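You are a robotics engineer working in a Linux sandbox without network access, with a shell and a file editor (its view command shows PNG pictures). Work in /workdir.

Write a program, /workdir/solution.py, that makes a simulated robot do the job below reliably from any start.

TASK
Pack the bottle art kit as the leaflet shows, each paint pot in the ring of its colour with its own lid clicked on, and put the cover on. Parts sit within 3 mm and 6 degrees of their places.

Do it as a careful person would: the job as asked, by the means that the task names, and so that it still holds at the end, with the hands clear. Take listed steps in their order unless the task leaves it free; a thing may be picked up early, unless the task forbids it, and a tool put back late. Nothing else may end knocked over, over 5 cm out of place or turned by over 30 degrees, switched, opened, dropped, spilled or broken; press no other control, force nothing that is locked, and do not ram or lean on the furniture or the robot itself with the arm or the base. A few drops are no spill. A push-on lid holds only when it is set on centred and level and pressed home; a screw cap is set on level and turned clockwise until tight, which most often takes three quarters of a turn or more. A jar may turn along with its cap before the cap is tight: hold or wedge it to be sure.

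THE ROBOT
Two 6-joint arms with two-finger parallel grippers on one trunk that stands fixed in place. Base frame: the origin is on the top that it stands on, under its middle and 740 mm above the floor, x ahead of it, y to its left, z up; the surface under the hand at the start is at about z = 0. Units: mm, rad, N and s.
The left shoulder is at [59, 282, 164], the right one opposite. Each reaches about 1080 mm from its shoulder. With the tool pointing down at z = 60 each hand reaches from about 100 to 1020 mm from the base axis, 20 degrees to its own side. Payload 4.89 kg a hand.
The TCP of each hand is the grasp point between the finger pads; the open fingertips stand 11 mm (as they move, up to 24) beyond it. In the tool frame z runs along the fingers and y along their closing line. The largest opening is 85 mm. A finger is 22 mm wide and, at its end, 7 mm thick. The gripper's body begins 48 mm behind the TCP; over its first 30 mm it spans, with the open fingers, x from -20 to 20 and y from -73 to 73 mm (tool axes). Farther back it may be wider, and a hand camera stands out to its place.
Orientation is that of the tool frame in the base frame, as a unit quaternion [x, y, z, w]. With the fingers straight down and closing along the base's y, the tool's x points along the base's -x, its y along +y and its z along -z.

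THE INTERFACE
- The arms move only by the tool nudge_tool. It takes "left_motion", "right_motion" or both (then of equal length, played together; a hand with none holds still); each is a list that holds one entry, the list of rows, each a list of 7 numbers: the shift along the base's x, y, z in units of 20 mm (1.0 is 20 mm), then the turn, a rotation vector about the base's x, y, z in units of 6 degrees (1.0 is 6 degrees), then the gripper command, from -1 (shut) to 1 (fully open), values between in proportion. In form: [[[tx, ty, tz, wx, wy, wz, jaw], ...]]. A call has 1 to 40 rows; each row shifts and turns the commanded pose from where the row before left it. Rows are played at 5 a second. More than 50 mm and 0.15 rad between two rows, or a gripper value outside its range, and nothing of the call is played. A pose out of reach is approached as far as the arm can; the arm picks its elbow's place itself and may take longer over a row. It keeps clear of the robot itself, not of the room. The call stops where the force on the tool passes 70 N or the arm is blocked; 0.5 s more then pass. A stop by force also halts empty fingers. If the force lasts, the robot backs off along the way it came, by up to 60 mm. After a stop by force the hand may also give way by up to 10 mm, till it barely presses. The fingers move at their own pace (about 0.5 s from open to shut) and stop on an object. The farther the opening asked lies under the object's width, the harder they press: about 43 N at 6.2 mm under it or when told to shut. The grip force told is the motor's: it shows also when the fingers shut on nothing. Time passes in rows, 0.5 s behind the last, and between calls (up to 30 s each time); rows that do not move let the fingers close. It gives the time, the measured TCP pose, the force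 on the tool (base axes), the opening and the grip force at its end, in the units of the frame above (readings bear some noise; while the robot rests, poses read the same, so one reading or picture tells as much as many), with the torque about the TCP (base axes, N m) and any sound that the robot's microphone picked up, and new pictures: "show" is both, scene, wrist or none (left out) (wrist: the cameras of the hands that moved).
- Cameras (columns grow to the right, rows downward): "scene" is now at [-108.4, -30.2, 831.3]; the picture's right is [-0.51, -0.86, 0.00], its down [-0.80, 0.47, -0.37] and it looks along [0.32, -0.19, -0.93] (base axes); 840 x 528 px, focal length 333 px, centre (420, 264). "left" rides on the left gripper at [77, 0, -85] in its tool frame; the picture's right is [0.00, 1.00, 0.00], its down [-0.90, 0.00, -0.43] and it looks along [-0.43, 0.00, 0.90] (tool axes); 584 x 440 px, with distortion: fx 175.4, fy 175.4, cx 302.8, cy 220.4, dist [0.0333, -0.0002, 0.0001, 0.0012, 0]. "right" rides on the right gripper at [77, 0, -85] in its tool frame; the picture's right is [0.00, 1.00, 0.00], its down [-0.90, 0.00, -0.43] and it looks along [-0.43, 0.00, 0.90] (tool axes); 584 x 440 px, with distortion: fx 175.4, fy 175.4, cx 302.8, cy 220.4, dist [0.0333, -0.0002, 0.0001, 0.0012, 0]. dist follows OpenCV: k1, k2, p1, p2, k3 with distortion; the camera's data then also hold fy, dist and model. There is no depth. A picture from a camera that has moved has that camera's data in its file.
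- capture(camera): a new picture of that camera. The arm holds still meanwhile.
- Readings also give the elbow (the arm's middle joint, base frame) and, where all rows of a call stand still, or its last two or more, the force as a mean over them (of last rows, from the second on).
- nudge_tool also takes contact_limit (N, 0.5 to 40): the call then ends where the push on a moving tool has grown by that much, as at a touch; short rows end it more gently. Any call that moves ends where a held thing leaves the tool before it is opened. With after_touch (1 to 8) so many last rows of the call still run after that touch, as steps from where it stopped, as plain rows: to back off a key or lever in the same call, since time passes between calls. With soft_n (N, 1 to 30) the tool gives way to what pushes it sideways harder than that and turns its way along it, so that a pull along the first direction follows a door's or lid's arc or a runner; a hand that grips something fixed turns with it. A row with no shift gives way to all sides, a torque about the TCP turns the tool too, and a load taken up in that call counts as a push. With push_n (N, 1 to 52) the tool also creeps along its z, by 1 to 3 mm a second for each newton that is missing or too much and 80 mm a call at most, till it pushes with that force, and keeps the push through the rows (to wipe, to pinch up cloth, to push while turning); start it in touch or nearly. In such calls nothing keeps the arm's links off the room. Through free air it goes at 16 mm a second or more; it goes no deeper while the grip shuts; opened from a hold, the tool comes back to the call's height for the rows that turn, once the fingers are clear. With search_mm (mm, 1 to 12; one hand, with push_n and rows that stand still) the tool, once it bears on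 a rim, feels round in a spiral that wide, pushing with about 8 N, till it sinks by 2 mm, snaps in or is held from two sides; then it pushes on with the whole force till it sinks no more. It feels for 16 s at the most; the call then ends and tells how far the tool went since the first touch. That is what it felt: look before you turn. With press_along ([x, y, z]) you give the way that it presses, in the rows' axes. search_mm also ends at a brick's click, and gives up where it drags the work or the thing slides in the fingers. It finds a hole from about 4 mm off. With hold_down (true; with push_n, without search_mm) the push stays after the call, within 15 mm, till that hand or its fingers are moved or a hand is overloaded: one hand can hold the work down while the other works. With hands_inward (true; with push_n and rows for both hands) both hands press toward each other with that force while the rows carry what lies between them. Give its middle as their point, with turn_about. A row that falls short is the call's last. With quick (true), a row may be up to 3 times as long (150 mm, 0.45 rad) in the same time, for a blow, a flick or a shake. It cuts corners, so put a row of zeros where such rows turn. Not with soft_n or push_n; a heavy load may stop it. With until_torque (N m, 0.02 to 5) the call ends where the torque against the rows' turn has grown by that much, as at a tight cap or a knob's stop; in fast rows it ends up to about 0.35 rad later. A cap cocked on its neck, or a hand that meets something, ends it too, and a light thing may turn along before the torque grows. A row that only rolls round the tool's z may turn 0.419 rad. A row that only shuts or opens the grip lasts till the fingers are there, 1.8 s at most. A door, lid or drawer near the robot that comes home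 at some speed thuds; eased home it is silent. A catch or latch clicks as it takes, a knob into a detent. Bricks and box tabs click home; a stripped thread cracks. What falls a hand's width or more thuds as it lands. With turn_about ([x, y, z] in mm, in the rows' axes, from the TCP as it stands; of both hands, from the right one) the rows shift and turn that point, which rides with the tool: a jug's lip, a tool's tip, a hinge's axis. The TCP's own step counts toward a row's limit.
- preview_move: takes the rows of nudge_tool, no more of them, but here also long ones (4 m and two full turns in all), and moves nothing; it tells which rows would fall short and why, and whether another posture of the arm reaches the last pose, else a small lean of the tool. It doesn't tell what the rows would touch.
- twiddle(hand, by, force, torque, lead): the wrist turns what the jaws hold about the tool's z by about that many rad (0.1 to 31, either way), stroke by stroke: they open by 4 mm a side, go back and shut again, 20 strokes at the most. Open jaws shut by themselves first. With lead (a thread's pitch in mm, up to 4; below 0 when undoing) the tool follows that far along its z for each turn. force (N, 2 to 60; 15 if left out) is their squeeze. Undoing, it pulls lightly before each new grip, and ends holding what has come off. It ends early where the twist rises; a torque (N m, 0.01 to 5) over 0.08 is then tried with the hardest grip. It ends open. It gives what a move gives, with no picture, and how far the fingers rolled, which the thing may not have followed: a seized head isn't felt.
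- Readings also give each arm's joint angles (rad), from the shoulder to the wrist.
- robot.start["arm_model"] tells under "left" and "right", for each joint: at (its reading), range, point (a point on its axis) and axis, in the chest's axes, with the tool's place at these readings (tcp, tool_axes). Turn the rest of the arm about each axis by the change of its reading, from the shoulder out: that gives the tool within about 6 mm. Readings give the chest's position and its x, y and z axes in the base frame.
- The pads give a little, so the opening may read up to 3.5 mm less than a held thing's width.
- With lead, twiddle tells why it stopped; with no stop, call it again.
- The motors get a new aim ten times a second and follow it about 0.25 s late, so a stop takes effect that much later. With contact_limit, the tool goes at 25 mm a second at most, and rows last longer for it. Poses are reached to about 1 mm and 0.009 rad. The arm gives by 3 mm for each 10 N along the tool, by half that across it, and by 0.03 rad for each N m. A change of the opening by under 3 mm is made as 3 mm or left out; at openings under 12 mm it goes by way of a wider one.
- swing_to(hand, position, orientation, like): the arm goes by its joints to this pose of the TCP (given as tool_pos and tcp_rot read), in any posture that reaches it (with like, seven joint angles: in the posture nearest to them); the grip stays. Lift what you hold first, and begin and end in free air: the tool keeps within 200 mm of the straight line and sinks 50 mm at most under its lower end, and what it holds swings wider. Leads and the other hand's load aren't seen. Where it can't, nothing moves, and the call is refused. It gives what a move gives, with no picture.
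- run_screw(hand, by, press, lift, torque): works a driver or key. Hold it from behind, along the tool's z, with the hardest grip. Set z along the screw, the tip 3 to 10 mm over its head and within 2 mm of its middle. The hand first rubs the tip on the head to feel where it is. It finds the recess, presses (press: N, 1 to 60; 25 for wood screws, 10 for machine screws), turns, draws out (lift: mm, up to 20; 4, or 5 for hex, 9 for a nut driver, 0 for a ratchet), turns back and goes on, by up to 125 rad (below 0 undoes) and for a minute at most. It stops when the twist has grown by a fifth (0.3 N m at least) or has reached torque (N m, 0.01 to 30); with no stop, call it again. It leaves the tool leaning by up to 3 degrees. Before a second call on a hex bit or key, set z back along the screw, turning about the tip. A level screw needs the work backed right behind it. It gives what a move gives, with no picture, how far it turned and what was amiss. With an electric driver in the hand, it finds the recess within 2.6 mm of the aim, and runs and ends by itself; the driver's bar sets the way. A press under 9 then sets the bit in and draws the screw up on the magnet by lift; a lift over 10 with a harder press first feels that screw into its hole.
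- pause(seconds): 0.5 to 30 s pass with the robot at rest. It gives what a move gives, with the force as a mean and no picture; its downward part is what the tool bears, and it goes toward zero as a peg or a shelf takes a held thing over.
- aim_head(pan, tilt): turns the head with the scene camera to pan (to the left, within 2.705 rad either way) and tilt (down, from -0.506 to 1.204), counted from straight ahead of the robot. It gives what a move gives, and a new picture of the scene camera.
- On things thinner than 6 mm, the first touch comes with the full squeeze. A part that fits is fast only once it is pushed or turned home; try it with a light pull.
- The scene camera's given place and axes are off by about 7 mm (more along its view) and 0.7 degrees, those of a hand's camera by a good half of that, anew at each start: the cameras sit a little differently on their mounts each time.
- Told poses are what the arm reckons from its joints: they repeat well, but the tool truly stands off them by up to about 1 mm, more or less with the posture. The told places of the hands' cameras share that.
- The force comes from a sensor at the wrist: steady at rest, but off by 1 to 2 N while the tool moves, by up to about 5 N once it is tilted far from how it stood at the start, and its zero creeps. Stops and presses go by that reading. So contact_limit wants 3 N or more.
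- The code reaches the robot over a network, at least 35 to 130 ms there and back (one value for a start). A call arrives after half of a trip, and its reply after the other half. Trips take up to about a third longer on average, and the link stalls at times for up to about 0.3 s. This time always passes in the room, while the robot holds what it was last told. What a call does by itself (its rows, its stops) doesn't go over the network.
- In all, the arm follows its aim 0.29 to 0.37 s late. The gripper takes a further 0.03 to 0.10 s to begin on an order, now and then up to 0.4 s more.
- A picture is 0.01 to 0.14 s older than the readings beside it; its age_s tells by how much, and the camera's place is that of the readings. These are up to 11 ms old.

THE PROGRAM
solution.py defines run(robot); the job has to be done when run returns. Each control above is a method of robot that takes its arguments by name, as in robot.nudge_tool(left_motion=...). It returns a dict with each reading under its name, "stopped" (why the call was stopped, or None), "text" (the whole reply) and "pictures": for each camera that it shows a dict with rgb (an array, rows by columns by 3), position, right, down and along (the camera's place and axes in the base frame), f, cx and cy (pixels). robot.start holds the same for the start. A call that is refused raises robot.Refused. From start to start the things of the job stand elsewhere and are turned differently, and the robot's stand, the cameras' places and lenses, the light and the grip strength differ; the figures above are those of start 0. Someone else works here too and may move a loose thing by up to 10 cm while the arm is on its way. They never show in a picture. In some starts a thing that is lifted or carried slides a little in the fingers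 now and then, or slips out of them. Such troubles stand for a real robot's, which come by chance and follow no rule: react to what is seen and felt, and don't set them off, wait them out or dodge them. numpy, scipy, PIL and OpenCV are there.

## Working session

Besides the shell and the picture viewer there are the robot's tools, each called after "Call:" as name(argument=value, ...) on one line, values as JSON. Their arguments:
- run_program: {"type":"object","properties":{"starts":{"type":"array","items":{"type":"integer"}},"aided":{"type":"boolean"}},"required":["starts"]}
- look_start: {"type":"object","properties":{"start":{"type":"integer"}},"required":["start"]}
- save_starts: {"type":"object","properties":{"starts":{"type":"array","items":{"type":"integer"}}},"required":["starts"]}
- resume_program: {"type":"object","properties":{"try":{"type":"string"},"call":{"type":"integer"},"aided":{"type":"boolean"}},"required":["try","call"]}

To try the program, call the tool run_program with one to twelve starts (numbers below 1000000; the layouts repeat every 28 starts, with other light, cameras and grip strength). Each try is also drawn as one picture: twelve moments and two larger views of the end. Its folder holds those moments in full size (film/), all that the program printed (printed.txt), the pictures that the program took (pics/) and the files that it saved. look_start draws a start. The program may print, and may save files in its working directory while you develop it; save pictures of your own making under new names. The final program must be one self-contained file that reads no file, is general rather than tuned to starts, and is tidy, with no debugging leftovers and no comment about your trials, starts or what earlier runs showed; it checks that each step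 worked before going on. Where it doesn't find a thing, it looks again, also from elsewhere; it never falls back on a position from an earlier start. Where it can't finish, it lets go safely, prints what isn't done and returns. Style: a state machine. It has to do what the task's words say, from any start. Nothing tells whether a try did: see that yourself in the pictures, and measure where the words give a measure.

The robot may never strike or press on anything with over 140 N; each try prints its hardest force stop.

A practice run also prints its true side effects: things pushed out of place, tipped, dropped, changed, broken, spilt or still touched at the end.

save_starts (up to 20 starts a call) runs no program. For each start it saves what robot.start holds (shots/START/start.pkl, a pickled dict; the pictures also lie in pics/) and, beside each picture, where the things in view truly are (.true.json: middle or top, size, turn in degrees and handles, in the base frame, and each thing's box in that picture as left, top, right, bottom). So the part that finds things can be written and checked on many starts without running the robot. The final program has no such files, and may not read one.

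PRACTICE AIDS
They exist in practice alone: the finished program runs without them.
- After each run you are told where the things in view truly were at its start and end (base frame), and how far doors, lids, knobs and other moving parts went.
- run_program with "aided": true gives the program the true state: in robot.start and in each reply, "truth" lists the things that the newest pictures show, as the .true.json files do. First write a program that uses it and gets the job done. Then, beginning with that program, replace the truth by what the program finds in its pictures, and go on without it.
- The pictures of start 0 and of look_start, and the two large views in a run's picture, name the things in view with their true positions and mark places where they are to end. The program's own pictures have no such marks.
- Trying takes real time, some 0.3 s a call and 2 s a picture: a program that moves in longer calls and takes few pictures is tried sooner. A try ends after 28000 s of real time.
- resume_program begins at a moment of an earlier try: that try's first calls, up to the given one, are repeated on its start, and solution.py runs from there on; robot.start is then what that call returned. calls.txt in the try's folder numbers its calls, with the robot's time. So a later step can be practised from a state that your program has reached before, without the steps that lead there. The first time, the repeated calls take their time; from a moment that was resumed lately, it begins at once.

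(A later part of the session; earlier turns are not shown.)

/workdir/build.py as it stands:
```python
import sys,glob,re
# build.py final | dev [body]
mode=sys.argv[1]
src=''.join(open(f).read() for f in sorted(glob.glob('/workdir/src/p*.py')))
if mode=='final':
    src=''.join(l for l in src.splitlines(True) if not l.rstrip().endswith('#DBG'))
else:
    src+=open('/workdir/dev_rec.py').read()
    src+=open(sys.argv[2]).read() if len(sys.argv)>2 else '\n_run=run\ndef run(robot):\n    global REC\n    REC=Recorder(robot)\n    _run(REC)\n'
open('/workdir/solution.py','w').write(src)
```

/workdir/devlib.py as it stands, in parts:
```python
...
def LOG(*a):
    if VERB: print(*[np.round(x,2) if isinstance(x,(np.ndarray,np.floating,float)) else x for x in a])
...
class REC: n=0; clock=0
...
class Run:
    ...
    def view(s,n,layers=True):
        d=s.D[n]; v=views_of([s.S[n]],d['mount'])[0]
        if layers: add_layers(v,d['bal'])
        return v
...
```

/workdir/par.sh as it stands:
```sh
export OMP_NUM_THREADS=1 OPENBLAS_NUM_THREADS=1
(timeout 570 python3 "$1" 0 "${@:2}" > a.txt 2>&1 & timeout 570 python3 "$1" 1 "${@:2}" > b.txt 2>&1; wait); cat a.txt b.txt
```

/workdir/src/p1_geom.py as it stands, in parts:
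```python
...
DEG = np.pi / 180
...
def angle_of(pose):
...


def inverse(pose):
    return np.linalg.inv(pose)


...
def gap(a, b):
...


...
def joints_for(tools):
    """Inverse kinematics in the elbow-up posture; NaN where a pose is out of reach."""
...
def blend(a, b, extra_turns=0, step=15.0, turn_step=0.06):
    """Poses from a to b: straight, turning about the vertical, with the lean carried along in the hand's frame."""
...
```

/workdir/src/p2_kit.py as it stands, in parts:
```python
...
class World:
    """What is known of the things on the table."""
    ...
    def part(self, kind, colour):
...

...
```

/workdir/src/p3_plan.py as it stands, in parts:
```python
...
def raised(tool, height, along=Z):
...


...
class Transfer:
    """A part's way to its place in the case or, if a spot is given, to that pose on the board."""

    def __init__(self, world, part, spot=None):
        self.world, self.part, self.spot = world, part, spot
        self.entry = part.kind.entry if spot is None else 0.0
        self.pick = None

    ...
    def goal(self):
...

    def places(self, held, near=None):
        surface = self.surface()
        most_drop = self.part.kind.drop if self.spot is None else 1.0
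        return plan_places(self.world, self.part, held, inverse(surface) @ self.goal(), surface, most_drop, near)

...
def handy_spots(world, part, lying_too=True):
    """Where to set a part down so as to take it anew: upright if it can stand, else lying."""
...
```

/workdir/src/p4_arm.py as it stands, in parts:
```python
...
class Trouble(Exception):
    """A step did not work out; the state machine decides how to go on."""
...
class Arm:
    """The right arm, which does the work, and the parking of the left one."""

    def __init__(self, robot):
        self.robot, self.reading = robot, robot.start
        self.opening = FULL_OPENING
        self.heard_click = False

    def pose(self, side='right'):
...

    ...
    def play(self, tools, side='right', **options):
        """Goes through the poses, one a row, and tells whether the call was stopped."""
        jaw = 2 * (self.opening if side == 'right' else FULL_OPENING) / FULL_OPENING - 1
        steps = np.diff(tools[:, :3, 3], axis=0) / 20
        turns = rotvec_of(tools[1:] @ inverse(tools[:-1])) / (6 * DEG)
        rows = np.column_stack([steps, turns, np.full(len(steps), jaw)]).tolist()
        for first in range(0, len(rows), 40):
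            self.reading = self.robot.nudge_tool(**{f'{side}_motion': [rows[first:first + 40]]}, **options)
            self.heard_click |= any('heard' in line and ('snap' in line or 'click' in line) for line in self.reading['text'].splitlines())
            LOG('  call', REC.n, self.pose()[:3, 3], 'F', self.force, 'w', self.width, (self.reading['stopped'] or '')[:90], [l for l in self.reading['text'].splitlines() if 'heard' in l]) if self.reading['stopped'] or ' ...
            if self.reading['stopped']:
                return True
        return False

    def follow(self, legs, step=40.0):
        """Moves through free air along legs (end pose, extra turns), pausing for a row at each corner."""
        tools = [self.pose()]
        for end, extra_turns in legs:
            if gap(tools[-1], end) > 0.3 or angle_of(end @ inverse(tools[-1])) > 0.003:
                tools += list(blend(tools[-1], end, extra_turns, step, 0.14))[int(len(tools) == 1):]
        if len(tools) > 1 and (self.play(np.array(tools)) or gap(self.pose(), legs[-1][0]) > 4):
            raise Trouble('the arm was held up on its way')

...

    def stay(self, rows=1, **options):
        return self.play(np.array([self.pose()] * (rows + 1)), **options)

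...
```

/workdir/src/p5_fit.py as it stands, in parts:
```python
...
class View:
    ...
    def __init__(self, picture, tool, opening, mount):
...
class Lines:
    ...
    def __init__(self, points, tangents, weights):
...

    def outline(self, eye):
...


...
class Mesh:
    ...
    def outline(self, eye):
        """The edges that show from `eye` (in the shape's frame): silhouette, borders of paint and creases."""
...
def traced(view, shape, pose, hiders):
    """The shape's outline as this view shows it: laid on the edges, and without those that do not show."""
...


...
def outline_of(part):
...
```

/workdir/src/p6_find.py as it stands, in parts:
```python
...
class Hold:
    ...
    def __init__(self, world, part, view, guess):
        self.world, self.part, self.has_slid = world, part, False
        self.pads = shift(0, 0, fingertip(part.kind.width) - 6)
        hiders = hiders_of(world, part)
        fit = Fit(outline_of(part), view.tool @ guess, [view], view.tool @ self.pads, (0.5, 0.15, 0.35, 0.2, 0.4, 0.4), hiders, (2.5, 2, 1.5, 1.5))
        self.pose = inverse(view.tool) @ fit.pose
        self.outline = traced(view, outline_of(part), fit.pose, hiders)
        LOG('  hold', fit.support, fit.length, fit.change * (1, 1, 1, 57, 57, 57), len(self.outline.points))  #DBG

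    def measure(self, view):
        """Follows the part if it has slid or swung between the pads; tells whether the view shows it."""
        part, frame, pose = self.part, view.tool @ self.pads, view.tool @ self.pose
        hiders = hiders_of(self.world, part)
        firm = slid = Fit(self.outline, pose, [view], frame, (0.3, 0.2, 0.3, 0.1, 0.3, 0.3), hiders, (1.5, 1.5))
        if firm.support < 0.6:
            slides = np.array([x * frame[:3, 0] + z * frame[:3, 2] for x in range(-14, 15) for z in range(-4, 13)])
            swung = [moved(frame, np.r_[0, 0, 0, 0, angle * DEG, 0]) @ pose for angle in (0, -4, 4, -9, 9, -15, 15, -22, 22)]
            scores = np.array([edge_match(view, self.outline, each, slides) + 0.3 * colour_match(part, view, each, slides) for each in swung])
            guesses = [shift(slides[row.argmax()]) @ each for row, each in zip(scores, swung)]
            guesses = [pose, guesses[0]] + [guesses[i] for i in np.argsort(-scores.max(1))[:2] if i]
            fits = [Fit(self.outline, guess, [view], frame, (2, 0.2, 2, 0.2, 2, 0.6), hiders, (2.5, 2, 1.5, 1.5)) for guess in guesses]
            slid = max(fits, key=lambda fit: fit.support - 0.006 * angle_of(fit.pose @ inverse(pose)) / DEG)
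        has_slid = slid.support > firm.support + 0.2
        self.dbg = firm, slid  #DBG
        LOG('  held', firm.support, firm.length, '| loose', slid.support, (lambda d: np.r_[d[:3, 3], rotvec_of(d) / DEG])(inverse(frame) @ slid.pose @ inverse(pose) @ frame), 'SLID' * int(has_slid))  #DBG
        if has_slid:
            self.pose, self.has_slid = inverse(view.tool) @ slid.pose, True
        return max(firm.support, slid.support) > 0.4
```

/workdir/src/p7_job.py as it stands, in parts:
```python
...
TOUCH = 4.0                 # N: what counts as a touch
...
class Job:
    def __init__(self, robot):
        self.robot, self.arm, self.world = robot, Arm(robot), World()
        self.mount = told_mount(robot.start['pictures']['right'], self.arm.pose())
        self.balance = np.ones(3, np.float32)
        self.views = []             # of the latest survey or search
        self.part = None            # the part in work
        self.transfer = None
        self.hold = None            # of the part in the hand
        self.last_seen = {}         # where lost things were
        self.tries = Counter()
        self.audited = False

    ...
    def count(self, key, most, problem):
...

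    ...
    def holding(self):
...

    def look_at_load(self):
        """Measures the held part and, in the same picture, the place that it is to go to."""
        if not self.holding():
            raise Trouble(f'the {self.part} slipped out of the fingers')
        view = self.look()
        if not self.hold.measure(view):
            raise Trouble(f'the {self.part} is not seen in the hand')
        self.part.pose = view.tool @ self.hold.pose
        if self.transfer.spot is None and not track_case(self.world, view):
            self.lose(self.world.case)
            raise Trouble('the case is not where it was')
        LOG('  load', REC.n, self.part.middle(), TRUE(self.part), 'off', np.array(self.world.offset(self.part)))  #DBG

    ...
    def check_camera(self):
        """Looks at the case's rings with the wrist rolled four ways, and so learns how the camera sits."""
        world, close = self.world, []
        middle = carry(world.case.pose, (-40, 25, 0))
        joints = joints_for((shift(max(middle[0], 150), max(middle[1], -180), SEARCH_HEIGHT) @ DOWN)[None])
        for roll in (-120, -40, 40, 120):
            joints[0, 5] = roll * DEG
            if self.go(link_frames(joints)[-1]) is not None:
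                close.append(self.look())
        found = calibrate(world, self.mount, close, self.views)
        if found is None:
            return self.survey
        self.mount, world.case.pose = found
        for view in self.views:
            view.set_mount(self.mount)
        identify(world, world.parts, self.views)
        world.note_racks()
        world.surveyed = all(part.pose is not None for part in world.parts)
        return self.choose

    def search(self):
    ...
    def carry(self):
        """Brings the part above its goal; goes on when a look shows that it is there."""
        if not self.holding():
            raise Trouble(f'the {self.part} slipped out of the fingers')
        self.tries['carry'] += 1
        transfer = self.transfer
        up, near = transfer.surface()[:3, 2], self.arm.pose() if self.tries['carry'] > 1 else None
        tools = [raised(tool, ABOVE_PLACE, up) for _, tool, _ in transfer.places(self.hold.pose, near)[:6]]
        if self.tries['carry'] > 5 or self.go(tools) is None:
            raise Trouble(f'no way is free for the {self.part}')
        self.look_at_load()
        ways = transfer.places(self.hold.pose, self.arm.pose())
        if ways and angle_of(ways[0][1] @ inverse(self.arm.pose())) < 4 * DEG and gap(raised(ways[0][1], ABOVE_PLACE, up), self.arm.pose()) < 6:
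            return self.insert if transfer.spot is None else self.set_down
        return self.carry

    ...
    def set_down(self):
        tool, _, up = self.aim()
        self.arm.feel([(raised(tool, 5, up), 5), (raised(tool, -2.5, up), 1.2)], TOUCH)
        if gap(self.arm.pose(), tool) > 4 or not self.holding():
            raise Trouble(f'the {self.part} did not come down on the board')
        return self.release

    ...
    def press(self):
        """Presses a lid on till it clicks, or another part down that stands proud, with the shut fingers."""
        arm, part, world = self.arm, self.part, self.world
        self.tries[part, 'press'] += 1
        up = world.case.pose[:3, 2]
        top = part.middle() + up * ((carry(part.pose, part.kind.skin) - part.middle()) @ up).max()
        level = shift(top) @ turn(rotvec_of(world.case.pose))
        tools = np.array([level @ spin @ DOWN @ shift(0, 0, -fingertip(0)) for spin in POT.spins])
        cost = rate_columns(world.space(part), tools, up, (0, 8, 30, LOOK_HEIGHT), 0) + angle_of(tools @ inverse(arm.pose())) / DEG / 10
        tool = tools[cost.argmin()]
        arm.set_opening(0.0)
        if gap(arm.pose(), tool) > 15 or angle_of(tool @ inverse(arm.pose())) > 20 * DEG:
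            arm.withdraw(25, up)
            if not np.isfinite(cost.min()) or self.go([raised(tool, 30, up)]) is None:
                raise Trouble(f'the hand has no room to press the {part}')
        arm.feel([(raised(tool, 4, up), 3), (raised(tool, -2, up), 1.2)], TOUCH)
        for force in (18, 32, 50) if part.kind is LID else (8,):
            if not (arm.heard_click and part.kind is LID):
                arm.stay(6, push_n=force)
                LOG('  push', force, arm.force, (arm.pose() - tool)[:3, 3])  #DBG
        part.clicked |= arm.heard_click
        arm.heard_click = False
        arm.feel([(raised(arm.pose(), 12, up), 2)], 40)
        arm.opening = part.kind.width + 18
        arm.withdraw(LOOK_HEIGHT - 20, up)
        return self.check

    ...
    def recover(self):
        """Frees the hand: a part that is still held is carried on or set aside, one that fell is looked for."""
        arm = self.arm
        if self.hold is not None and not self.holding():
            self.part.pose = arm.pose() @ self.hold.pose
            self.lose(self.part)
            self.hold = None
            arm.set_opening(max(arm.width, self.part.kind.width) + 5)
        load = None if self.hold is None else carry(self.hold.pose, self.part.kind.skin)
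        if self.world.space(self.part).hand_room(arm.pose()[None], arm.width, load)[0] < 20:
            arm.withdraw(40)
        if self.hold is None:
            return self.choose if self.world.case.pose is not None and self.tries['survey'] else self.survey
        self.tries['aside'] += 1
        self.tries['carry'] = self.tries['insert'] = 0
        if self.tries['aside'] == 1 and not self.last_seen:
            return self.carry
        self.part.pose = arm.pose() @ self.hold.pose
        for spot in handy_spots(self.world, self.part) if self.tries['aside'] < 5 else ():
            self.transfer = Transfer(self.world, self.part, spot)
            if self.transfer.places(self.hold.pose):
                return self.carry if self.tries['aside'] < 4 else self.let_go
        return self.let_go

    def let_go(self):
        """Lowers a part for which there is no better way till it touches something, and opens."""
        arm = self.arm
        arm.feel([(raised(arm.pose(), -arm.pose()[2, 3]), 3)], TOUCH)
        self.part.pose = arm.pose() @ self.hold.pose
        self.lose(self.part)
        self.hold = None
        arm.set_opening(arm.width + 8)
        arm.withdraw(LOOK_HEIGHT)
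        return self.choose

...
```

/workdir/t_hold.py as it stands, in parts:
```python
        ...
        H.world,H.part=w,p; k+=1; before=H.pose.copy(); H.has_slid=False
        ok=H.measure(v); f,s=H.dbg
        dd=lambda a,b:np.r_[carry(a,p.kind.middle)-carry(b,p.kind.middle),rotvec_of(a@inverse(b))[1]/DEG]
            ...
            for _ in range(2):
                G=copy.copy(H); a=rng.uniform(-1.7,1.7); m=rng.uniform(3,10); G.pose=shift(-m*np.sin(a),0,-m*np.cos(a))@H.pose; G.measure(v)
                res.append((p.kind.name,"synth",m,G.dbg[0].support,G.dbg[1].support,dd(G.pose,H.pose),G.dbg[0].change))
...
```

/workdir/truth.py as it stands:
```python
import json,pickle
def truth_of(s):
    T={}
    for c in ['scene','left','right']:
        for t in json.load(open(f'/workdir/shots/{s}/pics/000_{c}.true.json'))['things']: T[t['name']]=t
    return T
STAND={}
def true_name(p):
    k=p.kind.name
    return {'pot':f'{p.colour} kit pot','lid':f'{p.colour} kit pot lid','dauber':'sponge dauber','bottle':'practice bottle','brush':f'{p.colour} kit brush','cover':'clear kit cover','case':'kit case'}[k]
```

```bash
cd /workdir && grep -n "firm.support < 0.6" src/p6_find.py && grep -n "def edge_match" src/p5_fit.py && cat t_short.py && grep -h "Setback\|Cannot" runs/016_*/printed.txt | sort | uniq -c
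```

```text
345:        if firm.support < 0.6:
233:def edge_match(view, shape, pose, offsets):
from devlib import *
import sys,re
for run in sys.argv[1:]:
    R=load(run); last=None; k=0
    for n,(name,kw,r) in enumerate(R):
        if name=='nudge_tool' and 'right_motion' in kw and not r['stopped']:
            rows=np.array(kw['right_motion'][0]); goal=np.array(last['right_tool_pos'])+20*rows[:,:3].sum(0)
            d=goal-np.array(r['right_tool_pos'])
            if np.linalg.norm(d)>3 and 'push_n' not in kw and kw.get('contact_limit')!=40:
                k+=1
                if k<5:
                    txt=[l for l in r['text'].splitlines() if not re.match(r'\s*(clock|left_|right_|chest|head|truth|pictures)',l)]
                    print(run,n,'short',d,'at',r['right_tool_pos'],'q',np.array(r['right_joint angles'])/DEG,'|',' '.join(txt)[:330])
        if 'right_tool_pos' in r: last=r
      1 Cannot go on: the hand has no room to take the red lid to its place.
      1 Cannot go on: the orange brush does not go into its place.
      1 Cannot go on: the purple brush does not go into its place.
     28 Setback: the arm was held up on its way.
      1 Setback: the fingers did not close on the orange brush.
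      1 Setback: the fingers did not close on the purple brush.
      1 Setback: the fingers did not close on the white pot.
```

```bash
cd /workdir && cat > ed.py <<'E'
def sub(f,a,b,n=1):
    p='/workdir/src/'+[x for x in __import__('os').listdir('/workdir/src') if x.startswith(f)][0]
    s=open(p).read()
    assert s.count(a)>=1 and (n==0 or s.count(a)==n),(f,s.count(a),a[:70])
    open(p,'w').write(s.replace(a,b))
def between(f,a,b,new):
    p='/workdir/src/'+[x for x in __import__('os').listdir('/workdir/src') if x.startswith(f)][0]
    s=open(p).read(); assert s.count(a)==1,(f,s.count(a),a[:70])
    i=s.index(a); j=s.index(b,i+len(a)) if b else len(s)
    open(p,'w').write(s[:i]+new+s[j:])
E
python3 - <<'E'
from ed import *
# Hold
sub('p6','''    def measure(self, view):''','''    def measure(self, view, seated):''')
sub('p6','if firm.support < 0.6:','if firm.support < (0.5 if seated else 0.75):')
sub('p6','''        self.outline = traced(view, outline_of(part), fit.pose, hiders)
''','''        self.outline = traced(view, outline_of(part), fit.pose, hiders)
        if len(self.outline.points) < 15:
            self.pose, self.outline = guess, outline_of(part)
''')
sub('p6',', len(self.outline.points))  #DBG',')  #DBG')
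# Arm
sub('p4','''    def __init__(self, robot):
        self.robot, self.reading = robot, robot.start
''','''    def __init__(self, robot, refused):
        self.robot, self.reading, self.refused = robot, robot.start, refused
''')
between('p4','    def follow(self','    def stay(self','''    def fell_short(self, tools):
        """Tells whether the arm did not get to the last of the poses, and if so notes the one that it refused."""
        misses = np.linalg.norm(tools[:, :3, 3] - self.pose()[:3, 3], axis=1) + 100 * angle_of(tools @ inverse(self.pose()))
        if misses[-1] < 3.5 + 0.3 * np.linalg.norm(self.force):
            return False
        self.refused.append(tools[min(misses.argmin() + 1, len(tools) - 1)])
        LOG('  SHORT', REC.n, misses[-1], self.refused[-1][:3, 3], joints_for(self.refused[-1][None])[0] / DEG)  #DBG
        return True

    def follow(self, legs, step=40.0):
        """Moves through free air along legs (end pose, extra turns), pausing for a row at each corner."""
        tools = [self.pose()]
        for end, extra_turns in legs:
            if gap(tools[-1], end) > 0.3 or angle_of(end @ inverse(tools[-1])) > 0.003:
                tools += list(blend(tools[-1], end, extra_turns, step, 0.14))[int(len(tools) == 1):]
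        if len(tools) > 1:
            stopped = self.play(np.array(tools))
            if self.fell_short(np.array(tools)) or stopped:
                raise Trouble('the arm was held up on its way')

    def feel(self, stages, limit):
        """Moves through stages (end pose, mm a row), but no farther than a touch; tells whether it touched."""
        tools = [self.pose()]
        for end, step in stages:
            tools += list(blend(tools[-1], end, 0, step, 0.05))[1:]
        touched = self.play(np.array(tools), contact_limit=limit)
        if not touched and self.fell_short(np.array(tools)):
            self.play(blend(self.pose(), tools[0], 0, 10))
            raise Trouble('the arm does not reach that far')
        return touched

''')
sub('p4','''            if self.reading['stopped']:
                return True
        return False
''','''            if self.reading['stopped'] or gap(self.pose(side), tools[min(first + 40, len(rows))]) > 20:
                break
        return bool(self.reading['stopped'])
''')
sub('p7','''        self.robot, self.arm, self.world = robot, Arm(robot), World()
''','''        self.robot, self.world = robot, World()
        self.arm = Arm(robot, self.world.refused)
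''')
sub('p7','''        arm.feel([(raised(arm.pose(), 12, up), 2)], 40)
''','''        arm.play(blend(arm.pose(), raised(arm.pose(), 12, up), 0, 2), contact_limit=40)
''')
sub('p7','''        world.surveyed = all(part.pose is not None for part in world.parts)
''','''        world.surveyed = all(part.pose is not None for part in world.parts)
        self.views = []
''')
sub('p7','self.views = []             # of the latest survey or search','self.views = []             # of the survey')
sub('p7','''    def look_at_load(self):''','''    def look_at_load(self, seated=False):''')
sub('p7','''        if not self.hold.measure(view):
            raise Trouble(f'the {self.part} is not seen in the hand')
        self.part.pose = view.tool @ self.hold.pose
''','''        seen = self.hold.measure(view, seated)
        self.part.pose = view.tool @ self.hold.pose
        if self.transfer.spot is None and self.tries[self.part, 'anew'] < 3 and (not seen or self.hold.has_slid and self.part.kind.round):
            self.tries[self.part, 'anew'] += 1
            self.tries['aside'] += 1
            raise Trouble(f'the {self.part} has shifted between the fingers')
''')
sub('p7','''            self.look_at_load()
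            LOG('  INSERT\'''','''            self.look_at_load(seated=True)
            LOG('  INSERT\'''')
sub('p7','''        self.arm.feel([(raised(tool, 5, up), 5), (raised(tool, -2.5, up), 1.2)], TOUCH)
        if gap(self.arm.pose(), tool) > 4 or not self.holding():''','''        self.arm.feel([(raised(tool, 10, up), 5), (raised(tool, -7, up), 1.3)], TOUCH)
        if (self.arm.pose() - tool)[2, 3] > 9 or not self.holding():''')
sub('p3','''    def __init__(self, world, part, spot=None):
        self.world, self.part, self.spot = world, part, spot
''','''    def __init__(self, world, part, spot=None, most_drop=1.0):
        self.world, self.part, self.spot = world, part, spot
        self.most_drop = part.kind.drop if spot is None else most_drop
''')
sub('p3','''        most_drop = self.part.kind.drop if self.spot is None else 1.0
''','')
sub('p3','self.goal(), surface, most_drop, near)','self.goal(), surface, self.most_drop, near)')
between('p7','''        self.part.pose = arm.pose() @ self.hold.pose
        for spot in handy''','    def let_go','''        self.part.pose = arm.pose() @ self.hold.pose
        for spot in handy_spots(self.world, self.part) if self.tries['aside'] < 6 else ():
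            aside = Transfer(self.world, self.part, spot, most_drop=6.0)
            if aside.places(self.hold.pose):
                self.transfer = aside
                return self.carry
        return self.carry if self.tries['aside'] < 5 and not self.last_seen else self.let_go

''')
E
sed -i 's/H.measure(v)/H.measure(v,k>2)/; s/G.measure(v)/G.measure(v,False)/' t_hold.py
sh par.sh t_plan.py | sort -n
```

```text
0 10s 
1 12s SLIDE [20.  0.  0.]
2 13s clec l0/0 o18 c0/3 [ 373. -406.   45.]->[ 395. -408.   45.] | purb l30/30 o6 c13/4
3 10s 
4 11s 
5 9s yell l17/12 o18 c9/2
6 14s clec l0/0 o18 c0/4 [ 370. -369.   45.]->[ 397. -376.   45.] | orab l30/15 o10 c6/2
7 10s 
8 9s 
9 9s 
10 10s 
11 17s redp l0/0 o18 c8/2 [148.  70.  14.]->[305.  32.  23.] | redp l45/45 o18 c8/4 [305.  32.  23.]->[305.  12.  24.]
12 10s 
13 12s redl l19/12 o18 c6/1 R2
14 10s 
15 9s 
16 10s 
17 11s 
18 16s whip l0/0 o18 c8/2 [137. -10.  14.]->[305.  -8.  23.] | whip l45/45 o18 c8/4 [305.  -8.  23.]->[305.  -8.  24.]
19 16s blue lid: FAIL | whip l45/45 o18 c9/4 [139. 201.  14.]->[295. 102.  24.] | redp l33/60 o10 c16/6 [135. 136.  14.]->[295.  72.  24.]
20 11s redp l0/0 o18 c8/2 [137.  83.  14.]->[296.  73.  23.] | redp l60/30 o18 c12/4
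21 10s 
22 17s SLIDE [20.  0.  0.] | whip l0/0 o18 c8/2 [135.  91.  14.]->[296.  43.  23.] | whip l60/29 o18 c12/4
23 17s purb l15/18 o18 c6/3
24 9s 
25 10s 
26 8s 
27 10s 
```

```bash
cd /workdir && python3 build.py dev && python3 -c "import solution"
```

```text
(no output)
```

Call:
run_program(starts=[0,1,2,4,6,11,20], aided=true)

```text
start 0: the program ran to its end; ended at 548 s after 334 calls; force stops 0; side effects: none; picture: runs/019_start0/film.png
truly, at the start (base frame, mm): kit case middle [230.0, -128.0, 26.0], turned -1.0 degrees; blue kit pot middle [280.0, 193.0, 24.0], turned 5.0 degrees; yellow kit pot middle [108.0, 4.0, 15.0], turned 123.0 degrees; green kit pot middle [279.0, 107.0, 24.0], turned -107.0 degrees; red kit pot middle [132.0, 116.0, 15.0], turned 90.0 degrees; white kit pot middle [186.0, 101.0, 24.0], turned 95.0 degrees; black kit pot middle [263.0, 34.0, 24.0], turned -178.0 degrees; practice bottle middle [399.0, 56.0, 19.0], turned 33.0 degrees; sponge dauber middle [452.0, -242.0, 29.0], turned 178.0 degrees; orange kit brush middle [222.0, -448.0, 24.0], turned -90.0 degrees; purple kit brush middle [272.0, -448.0, 24.0], turned -90.0 degrees; clear kit cover middle [417.0, -458.0, 45.0], turned -90.0 degrees; blue kit pot lid middle [448.0, 233.0, 14.0], turned 64.0 degrees; yellow kit pot lid middle [380.0, 238.0, 14.0], turned -60.0 degrees; green kit pot lid middle [421.0, 152.0, 14.0], turned -24.0 degrees; red kit pot lid middle [483.0, 81.0, 14.0], turned -14.0 degrees
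truly, at the end (base frame, mm): kit case middle [231.0, -128.0, 26.0], turned -1.0 degrees; green kit pot middle [232.0, -76.0, 33.0], turned -18.0 degrees; practice bottle middle [322.0, -109.0, 33.0], turned -1.0 degrees; sponge dauber middle [273.0, -100.0, 38.0], turned -47.0 degrees; orange kit brush middle [235.0, -162.0, 40.0], turned -1.0 degrees; purple kit brush middle [235.0, -188.0, 40.0], turned -1.0 degrees; clear kit cover middle [232.0, -127.0, 54.0], turned -1.0 degrees; blue kit pot lid middle [138.0, -74.0, 46.0], turned 124.0 degrees; yellow kit pot lid middle [185.0, -75.0, 46.0], turned -16.0 degrees; green kit pot lid middle [232.0, -76.0, 46.0], turned -131.0 degrees; red kit pot lid middle [137.0, -120.0, 46.0], turned -31.0 degrees; white kit pot lid middle [184.0, -121.0, 46.0], turned 61.0 degrees; black kit pot lid middle [231.0, -122.0, 46.0], turned 135.0 degrees; kit project board middle [337.0, -178.0, 14.0], turned -90.0 degrees; art kit leaflet middle [607.0, -178.0, 133.0], turned -90.0 degrees
The kit is packed and covered.

start 1: the program ran to its end; ended at 386 s after 232 calls; force stops 0; side effects: none; picture: runs/019_start1/film.png
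truly, at the start (base frame, mm): kit case middle [155.0, -31.0, 25.0], turned -89.0 degrees; blue kit pot middle [259.0, 256.0, 24.0], turned 55.0 degrees; yellow kit pot middle [179.0, 126.0, 24.0], turned -7.0 degrees; green kit pot middle [241.0, 152.0, 24.0], turned -30.0 degrees; red kit pot middle [38.0, 123.0, 15.0], turned -99.0 degrees; white kit pot middle [190.0, 306.0, 24.0], turned -4.0 degrees; black kit pot middle [287.0, 112.0, 24.0], turned -90.0 degrees; practice bottle middle [450.0, 20.0, 19.0], turned -11.0 degrees; sponge dauber middle [426.0, -162.0, 29.0], turned 94.0 degrees; orange kit brush middle [222.0, -347.0, 24.0], turned -90.0 degrees; purple kit brush middle [272.0, -347.0, 24.0], turned -90.0 degrees; clear kit cover middle [417.0, -358.0, 45.0], turned -90.0 degrees; blue kit pot lid middle [445.0, 211.0, 14.0], turned 53.0 degrees; yellow kit pot lid middle [451.0, 336.0, 14.0], turned -90.0 degrees; green kit pot lid middle [500.0, 266.0, 14.0], turned 77.0 degrees; red kit pot lid middle [466.0, -68.0, 14.0], turned -66.0 degrees
truly, at the end (base frame, mm): kit case middle [167.0, -31.0, 26.0], turned -89.0 degrees; blue kit pot middle [216.0, 65.0, 33.0], turned 110.0 degrees; yellow kit pot middle [216.0, 19.0, 33.0], turned 56.0 degrees; green kit pot middle [218.0, -29.0, 33.0], turned -43.0 degrees; red kit pot middle [169.0, 63.0, 33.0], turned 157.0 degrees; white kit pot middle [171.0, 17.0, 33.0], turned -93.0 degrees; black kit pot middle [172.0, -30.0, 33.0], turned 123.0 degrees; practice bottle middle [450.0, 20.0, 19.0], turned -11.0 degrees; sponge dauber middle [426.0, -162.0, 29.0], turned 94.0 degrees; orange kit brush middle [222.0, -347.0, 24.0], turned -90.0 degrees; purple kit brush middle [273.0,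 -347.0, 24.0], turned -90.0 degrees; clear kit cover middle [417.0, -358.0, 45.0], turned -90.0 degrees; blue kit pot lid middle [216.0, 65.0, 46.0], turned 69.0 degrees; yellow kit pot lid middle [216.0, 19.0, 46.0], turned 32.0 degrees; green kit pot lid middle [218.0, -29.0, 46.0], turned -55.0 degrees; red kit pot lid middle [466.0, -68.0, 14.0], turned -66.0 degrees
Setback: the yellow pot has shifted between the fingers.
Setback: the arm was held up on its way.
Cannot go on: the hand has no room to take the black lid to its place.
Not done: black lid, white lid, red lid, sponge dauber, white bottle, purple brush, orange brush, clear cover.

start 2: the program ran to its end; ended at 544 s after 346 calls; force stops 0; side effects: none; picture: runs/019_start2/film.png
truly, at the start (base frame, mm): kit case middle [262.0, -128.0, 26.0], turned -90.0 degrees; blue kit pot middle [332.0, 113.0, 24.0], turned -46.0 degrees; yellow kit pot middle [179.0, 58.0, 24.0], turned -113.0 degrees; green kit pot middle [285.0, 245.0, 24.0], turned -173.0 degrees; red kit pot middle [194.0, 283.0, 24.0], turned 140.0 degrees; white kit pot middle [83.0, 163.0, 15.0], turned 161.0 degrees; black kit pot middle [114.0, -47.0, 15.0], turned 25.0 degrees; practice bottle middle [449.0, 68.0, 19.0], turned 88.0 degrees; sponge dauber middle [382.0, -194.0, 29.0], turned 163.0 degrees; orange kit brush middle [222.0, -398.0, 24.0], turned -90.0 degrees; purple kit brush middle [272.0, -398.0, 24.0], turned -90.0 degrees; clear kit cover middle [373.0, -406.0, 45.0], turned 89.0 degrees; blue kit pot lid middle [418.0, 267.0, 14.0], turned -135.0 degrees; yellow kit pot lid middle [441.0, -84.0, 14.0], turned -25.0 degrees; green kit pot lid middle [372.0, 176.0, 14.0],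 turned -20.0 degrees; red kit pot lid middle [496.0, 175.0, 14.0], turned 163.0 degrees
truly, at the end (base frame, mm): kit case middle [263.0, -128.0, 26.0], turned -90.0 degrees; blue kit pot middle [314.0, -32.0, 33.0], turned 0.0 degrees; green kit pot middle [314.0, -127.0, 33.0], turned -172.0 degrees; practice bottle middle [283.0, -218.0, 33.0], turned -90.0 degrees; sponge dauber middle [290.0, -169.0, 38.0], turned -32.0 degrees; orange kit brush middle [228.0, -132.0, 40.0], turned -90.0 degrees; purple kit brush middle [202.0, -133.0, 40.0], turned -90.0 degrees; clear kit cover middle [263.0, -128.0, 54.0], turned -90.0 degrees; blue kit pot lid middle [314.0, -32.0, 46.0], turned -90.0 degrees; yellow kit pot lid middle [314.0, -79.0, 46.0], turned 35.0 degrees; green kit pot lid middle [314.0, -127.0, 46.0], turned -159.0 degrees; red kit pot lid middle [268.0, -32.0, 46.0], turned 118.0 degrees; white kit pot lid middle [268.0, -79.0, 46.0], turned -60.0 degrees; black kit pot lid middle [268.0, -127.0, 46.0], turned -96.0 degrees; kit project board middle [337.0, -128.0, 14.0], turned -90.0 degrees; art kit leaflet middle [611.0, -140.0, 133.0], turned -90.0 degrees
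The kit is packed and covered.

start 4: the program ran to its end; ended at 605 s after 375 calls; force stops 0; side effects: none; picture: runs/019_start4/film.png
truly, at the start (base frame, mm): kit case middle [262.0, -178.0, 26.0], turned -90.0 degrees; blue kit pot middle [241.0, 198.0, 24.0], turned 79.0 degrees; yellow kit pot middle [91.0, -6.0, 15.0], turned 77.0 degrees; green kit pot middle [318.0, 122.0, 24.0], turned 148.0 degrees; red kit pot middle [118.0, 66.0, 15.0], turned 125.0 degrees; white kit pot middle [175.0, 78.0, 24.0], turned -123.0 degrees; black kit pot middle [287.0, 12.0, 24.0], turned -90.0 degrees; practice bottle middle [434.0, -142.0, 19.0], turned 86.0 degrees; sponge dauber middle [469.0, -290.0, 29.0], turned 120.0 degrees; purple kit brush middle [273.0, -447.0, 24.0], turned -90.0 degrees; clear kit cover middle [417.0, -458.0, 45.0], turned -90.0 degrees; blue kit pot lid middle [393.0, -38.0, 14.0], turned -18.0 degrees; yellow kit pot lid middle [525.0, 124.0, 5.0], turned -3.0 degrees; green kit pot lid middle [381.0, 46.0, 14.0], turned 108.0 degrees; red kit pot lid middle [346.0, 224.0, 14.0], turned 3.0 degrees; white kit pot lid middle [438.0, 197.0, 14.0], turned 118.0 degrees
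truly, at the end (base frame, mm): kit case middle [263.0, -177.0, 26.0], turned -90.0 degrees; practice bottle middle [283.0, -267.0, 33.0], turned -90.0 degrees; sponge dauber middle [290.0, -220.0, 38.0], turned -60.0 degrees; orange kit brush middle [228.0, -182.0, 40.0], turned -90.0 degrees; purple kit brush middle [203.0, -182.0, 40.0], turned -90.0 degrees; clear kit cover middle [263.0, -177.0, 54.0], turned -90.0 degrees; blue kit pot lid middle [315.0, -82.0, 46.0], turned 42.0 degrees; yellow kit pot lid middle [315.0, -129.0, 46.0], turned -5.0 degrees; green kit pot lid middle [314.0, -176.0, 46.0], turned -13.0 degrees; red kit pot lid middle [268.0, -82.0, 46.0], turned -71.0 degrees; white kit pot lid middle [269.0, -129.0, 46.0], turned 43.0 degrees; black kit pot lid middle [269.0, -176.0, 46.0], turned -177.0 degrees; kit project board middle [337.0, -178.0, 14.0], turned -90.0 degrees; art kit leaflet middle [617.0, -245.0, 133.0], turned -89.0 degrees
Setback: the yellow pot has shifted between the fingers.
Setback: the orange brush has shifted between the fingers.
The kit is packed and covered.

start 6: the program ran to its end; ended at 609 s after 363 calls; force stops 0; side effects: none; picture: runs/019_start6/film.png
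truly, at the start (base frame, mm): kit case middle [127.0, -168.0, 24.0], turned -2.0 degrees; blue kit pot middle [234.0, 203.0, 24.0], turned -49.0 degrees; yellow kit pot middle [187.0, 144.0, 24.0], turned -173.0 degrees; green kit pot middle [331.0, 35.0, 24.0], turned 154.0 degrees; red kit pot middle [176.0, 219.0, 24.0], turned 43.0 degrees; white kit pot middle [170.0, 324.0, 24.0], turned -66.0 degrees; black kit pot middle [328.0, 101.0, 24.0], turned 36.0 degrees; practice bottle middle [341.0, -46.0, 19.0], turned 66.0 degrees; sponge dauber middle [440.0, -167.0, 29.0], turned -150.0 degrees; orange kit brush middle [204.0, -344.0, 24.0], turned -91.0 degrees; purple kit brush middle [254.0, -346.0, 24.0], turned -91.0 degrees; clear kit cover middle [370.0, -369.0, 45.0], turned -83.0 degrees; blue kit pot lid middle [442.0, 218.0, 14.0], turned 179.0 degrees; yellow kit pot lid middle [499.0, 231.0, 14.0], turned -100.0 degrees; green kit pot lid middle [448.0, 292.0, 14.0], turned -58.0 degrees; red kit pot lid middle [356.0, 186.0, 14.0], turned 118.0 degrees
truly, at the end (base frame, mm): kit case middle [127.0, -167.0, 24.0], turned -2.0 degrees; green kit pot middle [128.0, -115.0, 31.0], turned -102.0 degrees; black kit pot middle [126.0, -161.0, 31.0], turned -129.0 degrees; practice bottle middle [217.0, -150.0, 37.0], turned -2.0 degrees; sponge dauber middle [169.0, -141.0, 39.0], turned 43.0 degrees; orange kit brush middle [129.0, -202.0, 39.0], turned -2.0 degrees; purple kit brush middle [130.0, -228.0, 39.0], turned -1.0 degrees; clear kit cover middle [126.0, -167.0, 52.0], turned -2.0 degrees; blue kit pot lid middle [32.0, -113.0, 38.0], turned -153.0 degrees; yellow kit pot lid middle [80.0, -115.0, 41.0], turned 19.0 degrees; green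 kit pot lid middle [127.0, -115.0, 44.0], turned -150.0 degrees; red kit pot lid middle [32.0, -159.0, 38.0], turned 86.0 degrees; white kit pot lid middle [79.0, -160.0, 41.0], turned -62.0 degrees; black kit pot lid middle [125.0, -161.0, 44.0], turned 8.0 degrees; kit project board middle [326.0, -78.0, 14.0], turned -91.0 degrees
Setback: the white pot has shifted between the fingers.
The kit is packed and covered.

start 11: the program ran to its end; ended at 1360 s after 847 calls; force stops 0; side effects: none; picture: runs/019_start11/film.png
truly, at the start (base frame, mm): kit case middle [154.0, -140.0, 25.0], turned -177.0 degrees; blue kit pot middle [225.0, 9.0, 24.0], turned 42.0 degrees; yellow kit pot middle [115.0, 103.0, 15.0], turned 138.0 degrees; green kit pot middle [287.0, 62.0, 24.0], turned -112.0 degrees; red kit pot middle [148.0, 70.0, 14.0], turned 90.0 degrees; white kit pot middle [185.0, 213.0, 24.0], turned -137.0 degrees; black kit pot middle [288.0, 2.0, 24.0], turned 113.0 degrees; practice bottle middle [407.0, 6.0, 19.0], turned 12.0 degrees; sponge dauber middle [329.0, -140.0, 29.0], turned 149.0 degrees; orange kit brush middle [222.0, -348.0, 24.0], turned -90.0 degrees; purple kit brush middle [272.0, -348.0, 24.0], turned -90.0 degrees; clear kit cover middle [417.0, -358.0, 45.0], turned -90.0 degrees; blue kit pot lid middle [357.0, 205.0, 14.0], turned 176.0 degrees; yellow kit pot lid middle [502.0, 193.0, 14.0], turned 36.0 degrees; green kit pot lid middle [476.0, 266.0, 14.0], turned 60.0 degrees; red kit pot lid middle [451.0, 95.0, 14.0], turned 14.0 degrees
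truly, at the end (base frame, mm): kit case middle [154.0, -140.0, 25.0], turned -177.0 degrees; green kit pot middle [157.0, -190.0, 32.0], turned 161.0 degrees; red kit pot middle [247.0, -140.0, 38.0], turned 59.0 degrees; black kit pot middle [155.0, -145.0, 32.0], turned -96.0 degrees; practice bottle middle [65.0, -165.0, 26.0], turned -177.0 degrees; sponge dauber middle [113.0, -170.0, 34.0], turned -73.0 degrees; orange kit brush middle [148.0, -106.0, 39.0], turned -177.0 degrees; purple kit brush middle [146.0, -80.0, 39.0], turned -177.0 degrees; clear kit cover middle [458.0, -453.0, 43.0], turned -177.0 degrees; blue kit pot lid middle [249.0, -186.0, 51.0], turned -107.0 degrees; yellow kit pot lid middle [202.0, -189.0, 48.0], turned 160.0 degrees; green kit pot lid middle [156.0, -190.0, 45.0], turned -89.0 degrees; red kit pot lid middle [247.0, -140.0, 51.0], turned -89.0 degrees; white kit pot lid middle [201.0, -142.0, 48.0], turned 61.0 degrees; black kit pot lid middle [154.0, -145.0, 45.0], turned 164.0 degrees; kit project board middle [337.0, -78.0, 14.0], turned -90.0 degrees
Setback: the green lid has shifted between the fingers.
Setback: the green lid has shifted between the fingers.
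Setback: the white lid has shifted between the fingers.
Setback: the case is not where it was.
Setback: the case is not where it was.
Setback: the case is not where it was.
Setback: the case is not where it was.
Setback: the case is not where it was.
Setback: the case is not where it was.
Setback: the case is not where it was.
Setback: the arm was held up on its way.
Setback: the case is not where it was.
Setback: the case is not where it was.
Setback: the case is not where it was.
Setback: the case is not where it was.
Setback: the case is not where it was.
Cannot go on: the clear cover does not go into its place.
Not done: clear cover.

start 20: the program ran to its end; ended at 627 s after 371 calls; force stops 0; side effects: none; picture: runs/019_start20/film.png
truly, at the start (base frame, mm): kit case middle [204.0, -114.0, 26.0], turned 90.0 degrees; blue kit pot middle [304.0, 178.0, 24.0], turned 22.0 degrees; yellow kit pot middle [60.0, 151.0, 15.0], turned 141.0 degrees; green kit pot middle [249.0, 249.0, 24.0], turned 149.0 degrees; red kit pot middle [137.0, 83.0, 14.0], turned 89.0 degrees; white kit pot middle [219.0, 157.0, 24.0], turned 98.0 degrees; black kit pot middle [286.0, 88.0, 24.0], turned -44.0 degrees; practice bottle middle [353.0, -51.0, 19.0], turned -66.0 degrees; sponge dauber middle [376.0, -315.0, 29.0], turned -141.0 degrees; orange kit brush middle [222.0, -397.0, 24.0], turned -90.0 degrees; purple kit brush middle [273.0, -397.0, 24.0], turned -90.0 degrees; clear kit cover middle [480.0, -475.0, 45.0], turned 24.0 degrees; blue kit pot lid middle [454.0, 117.0, 14.0], turned -156.0 degrees; yellow kit pot lid middle [410.0, 227.0, 14.0], turned 17.0 degrees; green kit pot lid middle [368.0, 51.0, 14.0], turned -72.0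 degrees; red kit pot lid middle [417.0, -135.0, 14.0], turned -128.0 degrees
truly, at the end (base frame, mm): kit case middle [205.0, -113.0, 26.0], turned 90.0 degrees; blue kit pot middle [154.0, -207.0, 33.0], turned 68.0 degrees; black kit pot middle [200.0, -114.0, 33.0], turned 109.0 degrees; practice bottle middle [185.0, -23.0, 33.0], turned 90.0 degrees; sponge dauber middle [177.0, -72.0, 38.0], turned 24.0 degrees; orange kit brush middle [239.0, -109.0, 40.0], turned 90.0 degrees; purple kit brush middle [265.0, -109.0, 40.0], turned 90.0 degrees; clear kit cover middle [205.0, -113.0, 54.0], turned 89.0 degrees; blue kit pot lid middle [154.0, -207.0, 46.0], turned -96.0 degrees; yellow kit pot lid middle [154.0, -160.0, 46.0], turned 76.0 degrees; green kit pot lid middle [154.0, -113.0, 46.0], turned 153.0 degrees; red kit pot lid middle [200.0, -208.0, 46.0], turned -158.0 degrees; white kit pot lid middle [200.0, -161.0, 46.0], turned -78.0 degrees; black kit pot lid middle [200.0, -114.0, 46.0], turned -81.0 degrees; kit project board middle [337.0, -128.0, 14.0], turned -90.0 degrees; art kit leaflet middle [607.0, -128.0, 133.0], turned -90.0 degrees
Setback: the fingers did not close on the black pot.
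The kit is packed and covered.
```

```bash
cd /workdir; for s in 1 11; do echo == $s; grep -n -E "SETBACK|LOST|SHORT|SLID|STUCK|plan .*spot \[|found" runs/019_start$s/log.txt | tail -n +18 | cut -c1-200 | head -60; done; tail -32 runs/019_start1/log.txt | cut -c1-220
```

```text
== 1
46:  held 0.68 88.12 | loose 0.89 [0.73, 0.0, 0.81, -0.0, 4.17, 0.01] SLID
47:SETBACK 69 the yellow pot has shifted between the fingers
76:  SHORT 97 160.08 [226.6, 139.88, 98.7] [61.81, 20.6, 103.76, 124.14, 93.88, 15.99]
77:SETBACK 97 the arm was held up on its way
78:LOST blue pot
79:found blue pot 0.67 0.86 [243.04, 194.47, 24.29] tilt 0.0 False T[243, 196, 24] y79 t0
224:STUCK 231 the hand has no room to take the black lid to its place
== 11
57:LOST red pot
59:found red pot 0.89 0.94 [83.02, 48.93, 15.48] tilt 91.57 False T[83, 49, 14] y-51 t90
83:  held 0.6 46.89 | loose 0.92 [0.58, 0.04, 0.93, -0.0, -0.22, 0.0] SLID
84:SETBACK 102 the green lid has shifted between the fingers
85:  held 0.37 46.89 | loose 0.93 [-0.59, 0.0, 4.22, -0.0, -0.13, -0.0] SLID
94:  held 0.27 50.5 | loose 0.89 [-1.68, -0.05, -0.8, 0.01, -0.73, 0.03] SLID
95:SETBACK 116 the green lid has shifted between the fingers
201:  plan red pot cost 8.08 lean [28.5] open 46 spot [1.0, 0.0, 0.0, 284.17, 28.74, 23.02]
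210:  plan red pot cost 7.63 lean [46.25] open 46 spot [0.0, 0.0, 1.0, 299.16, 18.74, 9.02]
262:  held 0.64 47.37 | loose 0.96 [0.65, -0.02, 0.56, 0.0, -0.03, 0.0] SLID
263:SETBACK 281 the white lid has shifted between the fingers
412:LOST kit case
413:SETBACK 400 the case is not where it was
429:LOST kit case
430:SETBACK 425 the case is not where it was
431:  held 0.36 50.24 | loose 0.91 [-0.58, 0.07, 6.23, -0.0, -1.03, 0.11] SLID
445:LOST kit case
446:SETBACK 450 the case is not where it was
447:  held 0.43 50.86 | loose 0.92 [-0.06, 0.04, 7.57, 0.01, -0.67, -0.06] SLID
461:LOST kit case
462:SETBACK 475 the case is not where it was
475:LOST kit case
476:SETBACK 498 the case is not where it was
477:  held 0.31 48.8 | loose 0.94 [-0.42, 0.08, 8.39, 0.0, -0.45, 0.05] SLID
498:LOST kit case
499:SETBACK 527 the case is not where it was
515:LOST kit case
516:SETBACK 552 the case is not where it was
517:  held 0.35 48.05 | loose 0.92 [-0.2, 0.07, 5.2, -0.01, -0.77, -0.02] SLID
528:  SHORT 574 543.96 [362.87, -358.21, 160.7] [-13.06, -25.68, 137.35, 111.9, 91.27, -70.72]
529:SETBACK 574 the arm was held up on its way
530:LOST clear cover
531:found clear cover 0.67 0.52 [404.77, -398.11, 48.03] tilt 1.52 False T[402, -401, 53] y-145 t5
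539:LOST kit case
540:SETBACK 735 the case is not where it was
553:LOST kit case
554:SETBACK 758 the case is not where it was
574:LOST kit case
575:SETBACK 785 the case is not where it was
586:  held 0.45 42.9 | loose 1.0 [-0.79, 0.07, 5.4, 0.01, -0.84, 0.09] SLID
588:LOST kit case
589:SETBACK 808 the case is not where it was
600:  held 0.34 47.38 | loose 0.89 [-0.47, 0.09, 7.89, -0.0, -0.72, 0.19] SLID
602:LOST kit case
603:SETBACK 831 the case is not where it was
610:STUCK 846 the clear cover does not go into its place
  case 0.96 312.06 [-0.15, 0.26, 0.98, -0.16, -0.04, 0.01]
  load 209 [170.56, 17.21, 72.07] T[170, 18, 73] y-93 t1 off [1.18, 38.79, 0.43]
  held 0.98 36.9 | loose 0.98 [0.11, 0.01, 0.07, 0.0, 0.02, -0.0] 
  case 0.96 294.5 [0.26, -0.36, -0.0, -0.09, 0.09, -0.02]
  load 211 [169.86, 15.55, 49.56] T[170, 17, 50] y-92 t0 off [0.42, 16.22, 0.14]
  held 0.9 19.21 | loose 0.9 [0.1, -0.01, 0.11, -0.0, -0.01, -0.0] 
  case 0.93 264.86 [0.15, 0.24, 0.18, 0.02, -0.02, 0.02]
  load 213 [171.06, 15.45, 34.96] T[171, 17, 35] y-93 t0 off [0.58, 1.46, 0.14]
  INSERT white pot 0 drop 1.93 force [0.5, -0.2, 0.2] [0.58, 1.46, 0.14]
  case 0.97 310.11 [-0.25, -0.06, -0.44, -0.02, -0.02, -0.0]
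  check 216 True 0.77 35.33 [-0.05, -0.11, 1.01, 0.1, -0.02, -0.0] [0.13, 1.01, 0.1] T[171, 17, 33] y-93 t0 T[167, -31, 26] y-89 t0
CHOOSE white pot 216 360 [0.13, 1.01, 0.1]
CHOOSE red pot 216 360 [144.1, -17.54, 0.06]
  plan red pot cost 2.51 lean [15.0] open 46 spot None
  look 218 True 0.84 98.62 [0.4, -0.05, -0.08] [38.65, 122.45, 15.24] T[38, 123, 15] y-99 t0
  hold 0.8 96.99 [-0.14, -0.02, 0.01, -0.0, 0.07, 0.0]
  grip 221 28.1 [0.42, 1.11, 0.38] [0.7, 0.0, 0.6]
  held 0.88 110.07 | loose 0.88 [0.08, 0.0, -0.01, 0.0, -0.0, -0.0] 
  case 0.99 265.55 [0.35, -0.3, -0.11, 0.02, -0.05, -0.1]
  load 224 [169.31, 62.62, 73.39] T[169, 64, 74] y158 t1 off [0.16, 40.57, 0.31]
  held 0.93 110.07 | loose 0.93 [0.05, -0.0, -0.02, 0.0, -0.01, -0.01] 
  case 0.97 240.12 [-0.27, -0.03, 0.31, -0.04, 0.04, 0.1]
  load 226 [169.25, 63.04, 48.85] T[169, 64, 49] y158 t0 off [0.38, 15.66, 0.28]
  held 0.93 74.17 | loose 0.93 [0.0, 0.02, -0.01, 0.0, -0.0, -0.0] 
  case 0.99 213.87 [-0.03, -0.1, -0.28, 0.08, -0.02, -0.07]
  load 228 [168.72, 62.41, 36.49] T[169, 63, 37] y157 t1 off [0.47, 3.61, 0.3]
  INSERT red pot 0 drop 3.89 force [-0.7, 0.3, -0.2] [0.47, 3.61, 0.3]
  case 0.98 266.24 [0.21, 0.26, 0.26, -0.17, 0.13, -0.01]
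  check 231 True 0.83 75.03 [-0.05, -0.35, -0.38, 0.39, -0.18, 0.0] [0.36, -0.38, 0.43] T[169, 63, 33] y157 t0 T[167, -31, 26] y-89 t0
CHOOSE red pot 231 383 [0.36, -0.38, 0.43]
CHOOSE black lid 231 383 [412.11, -33.62, 35.55]
STUCK 231 the hand has no room to take the black lid to its place
```

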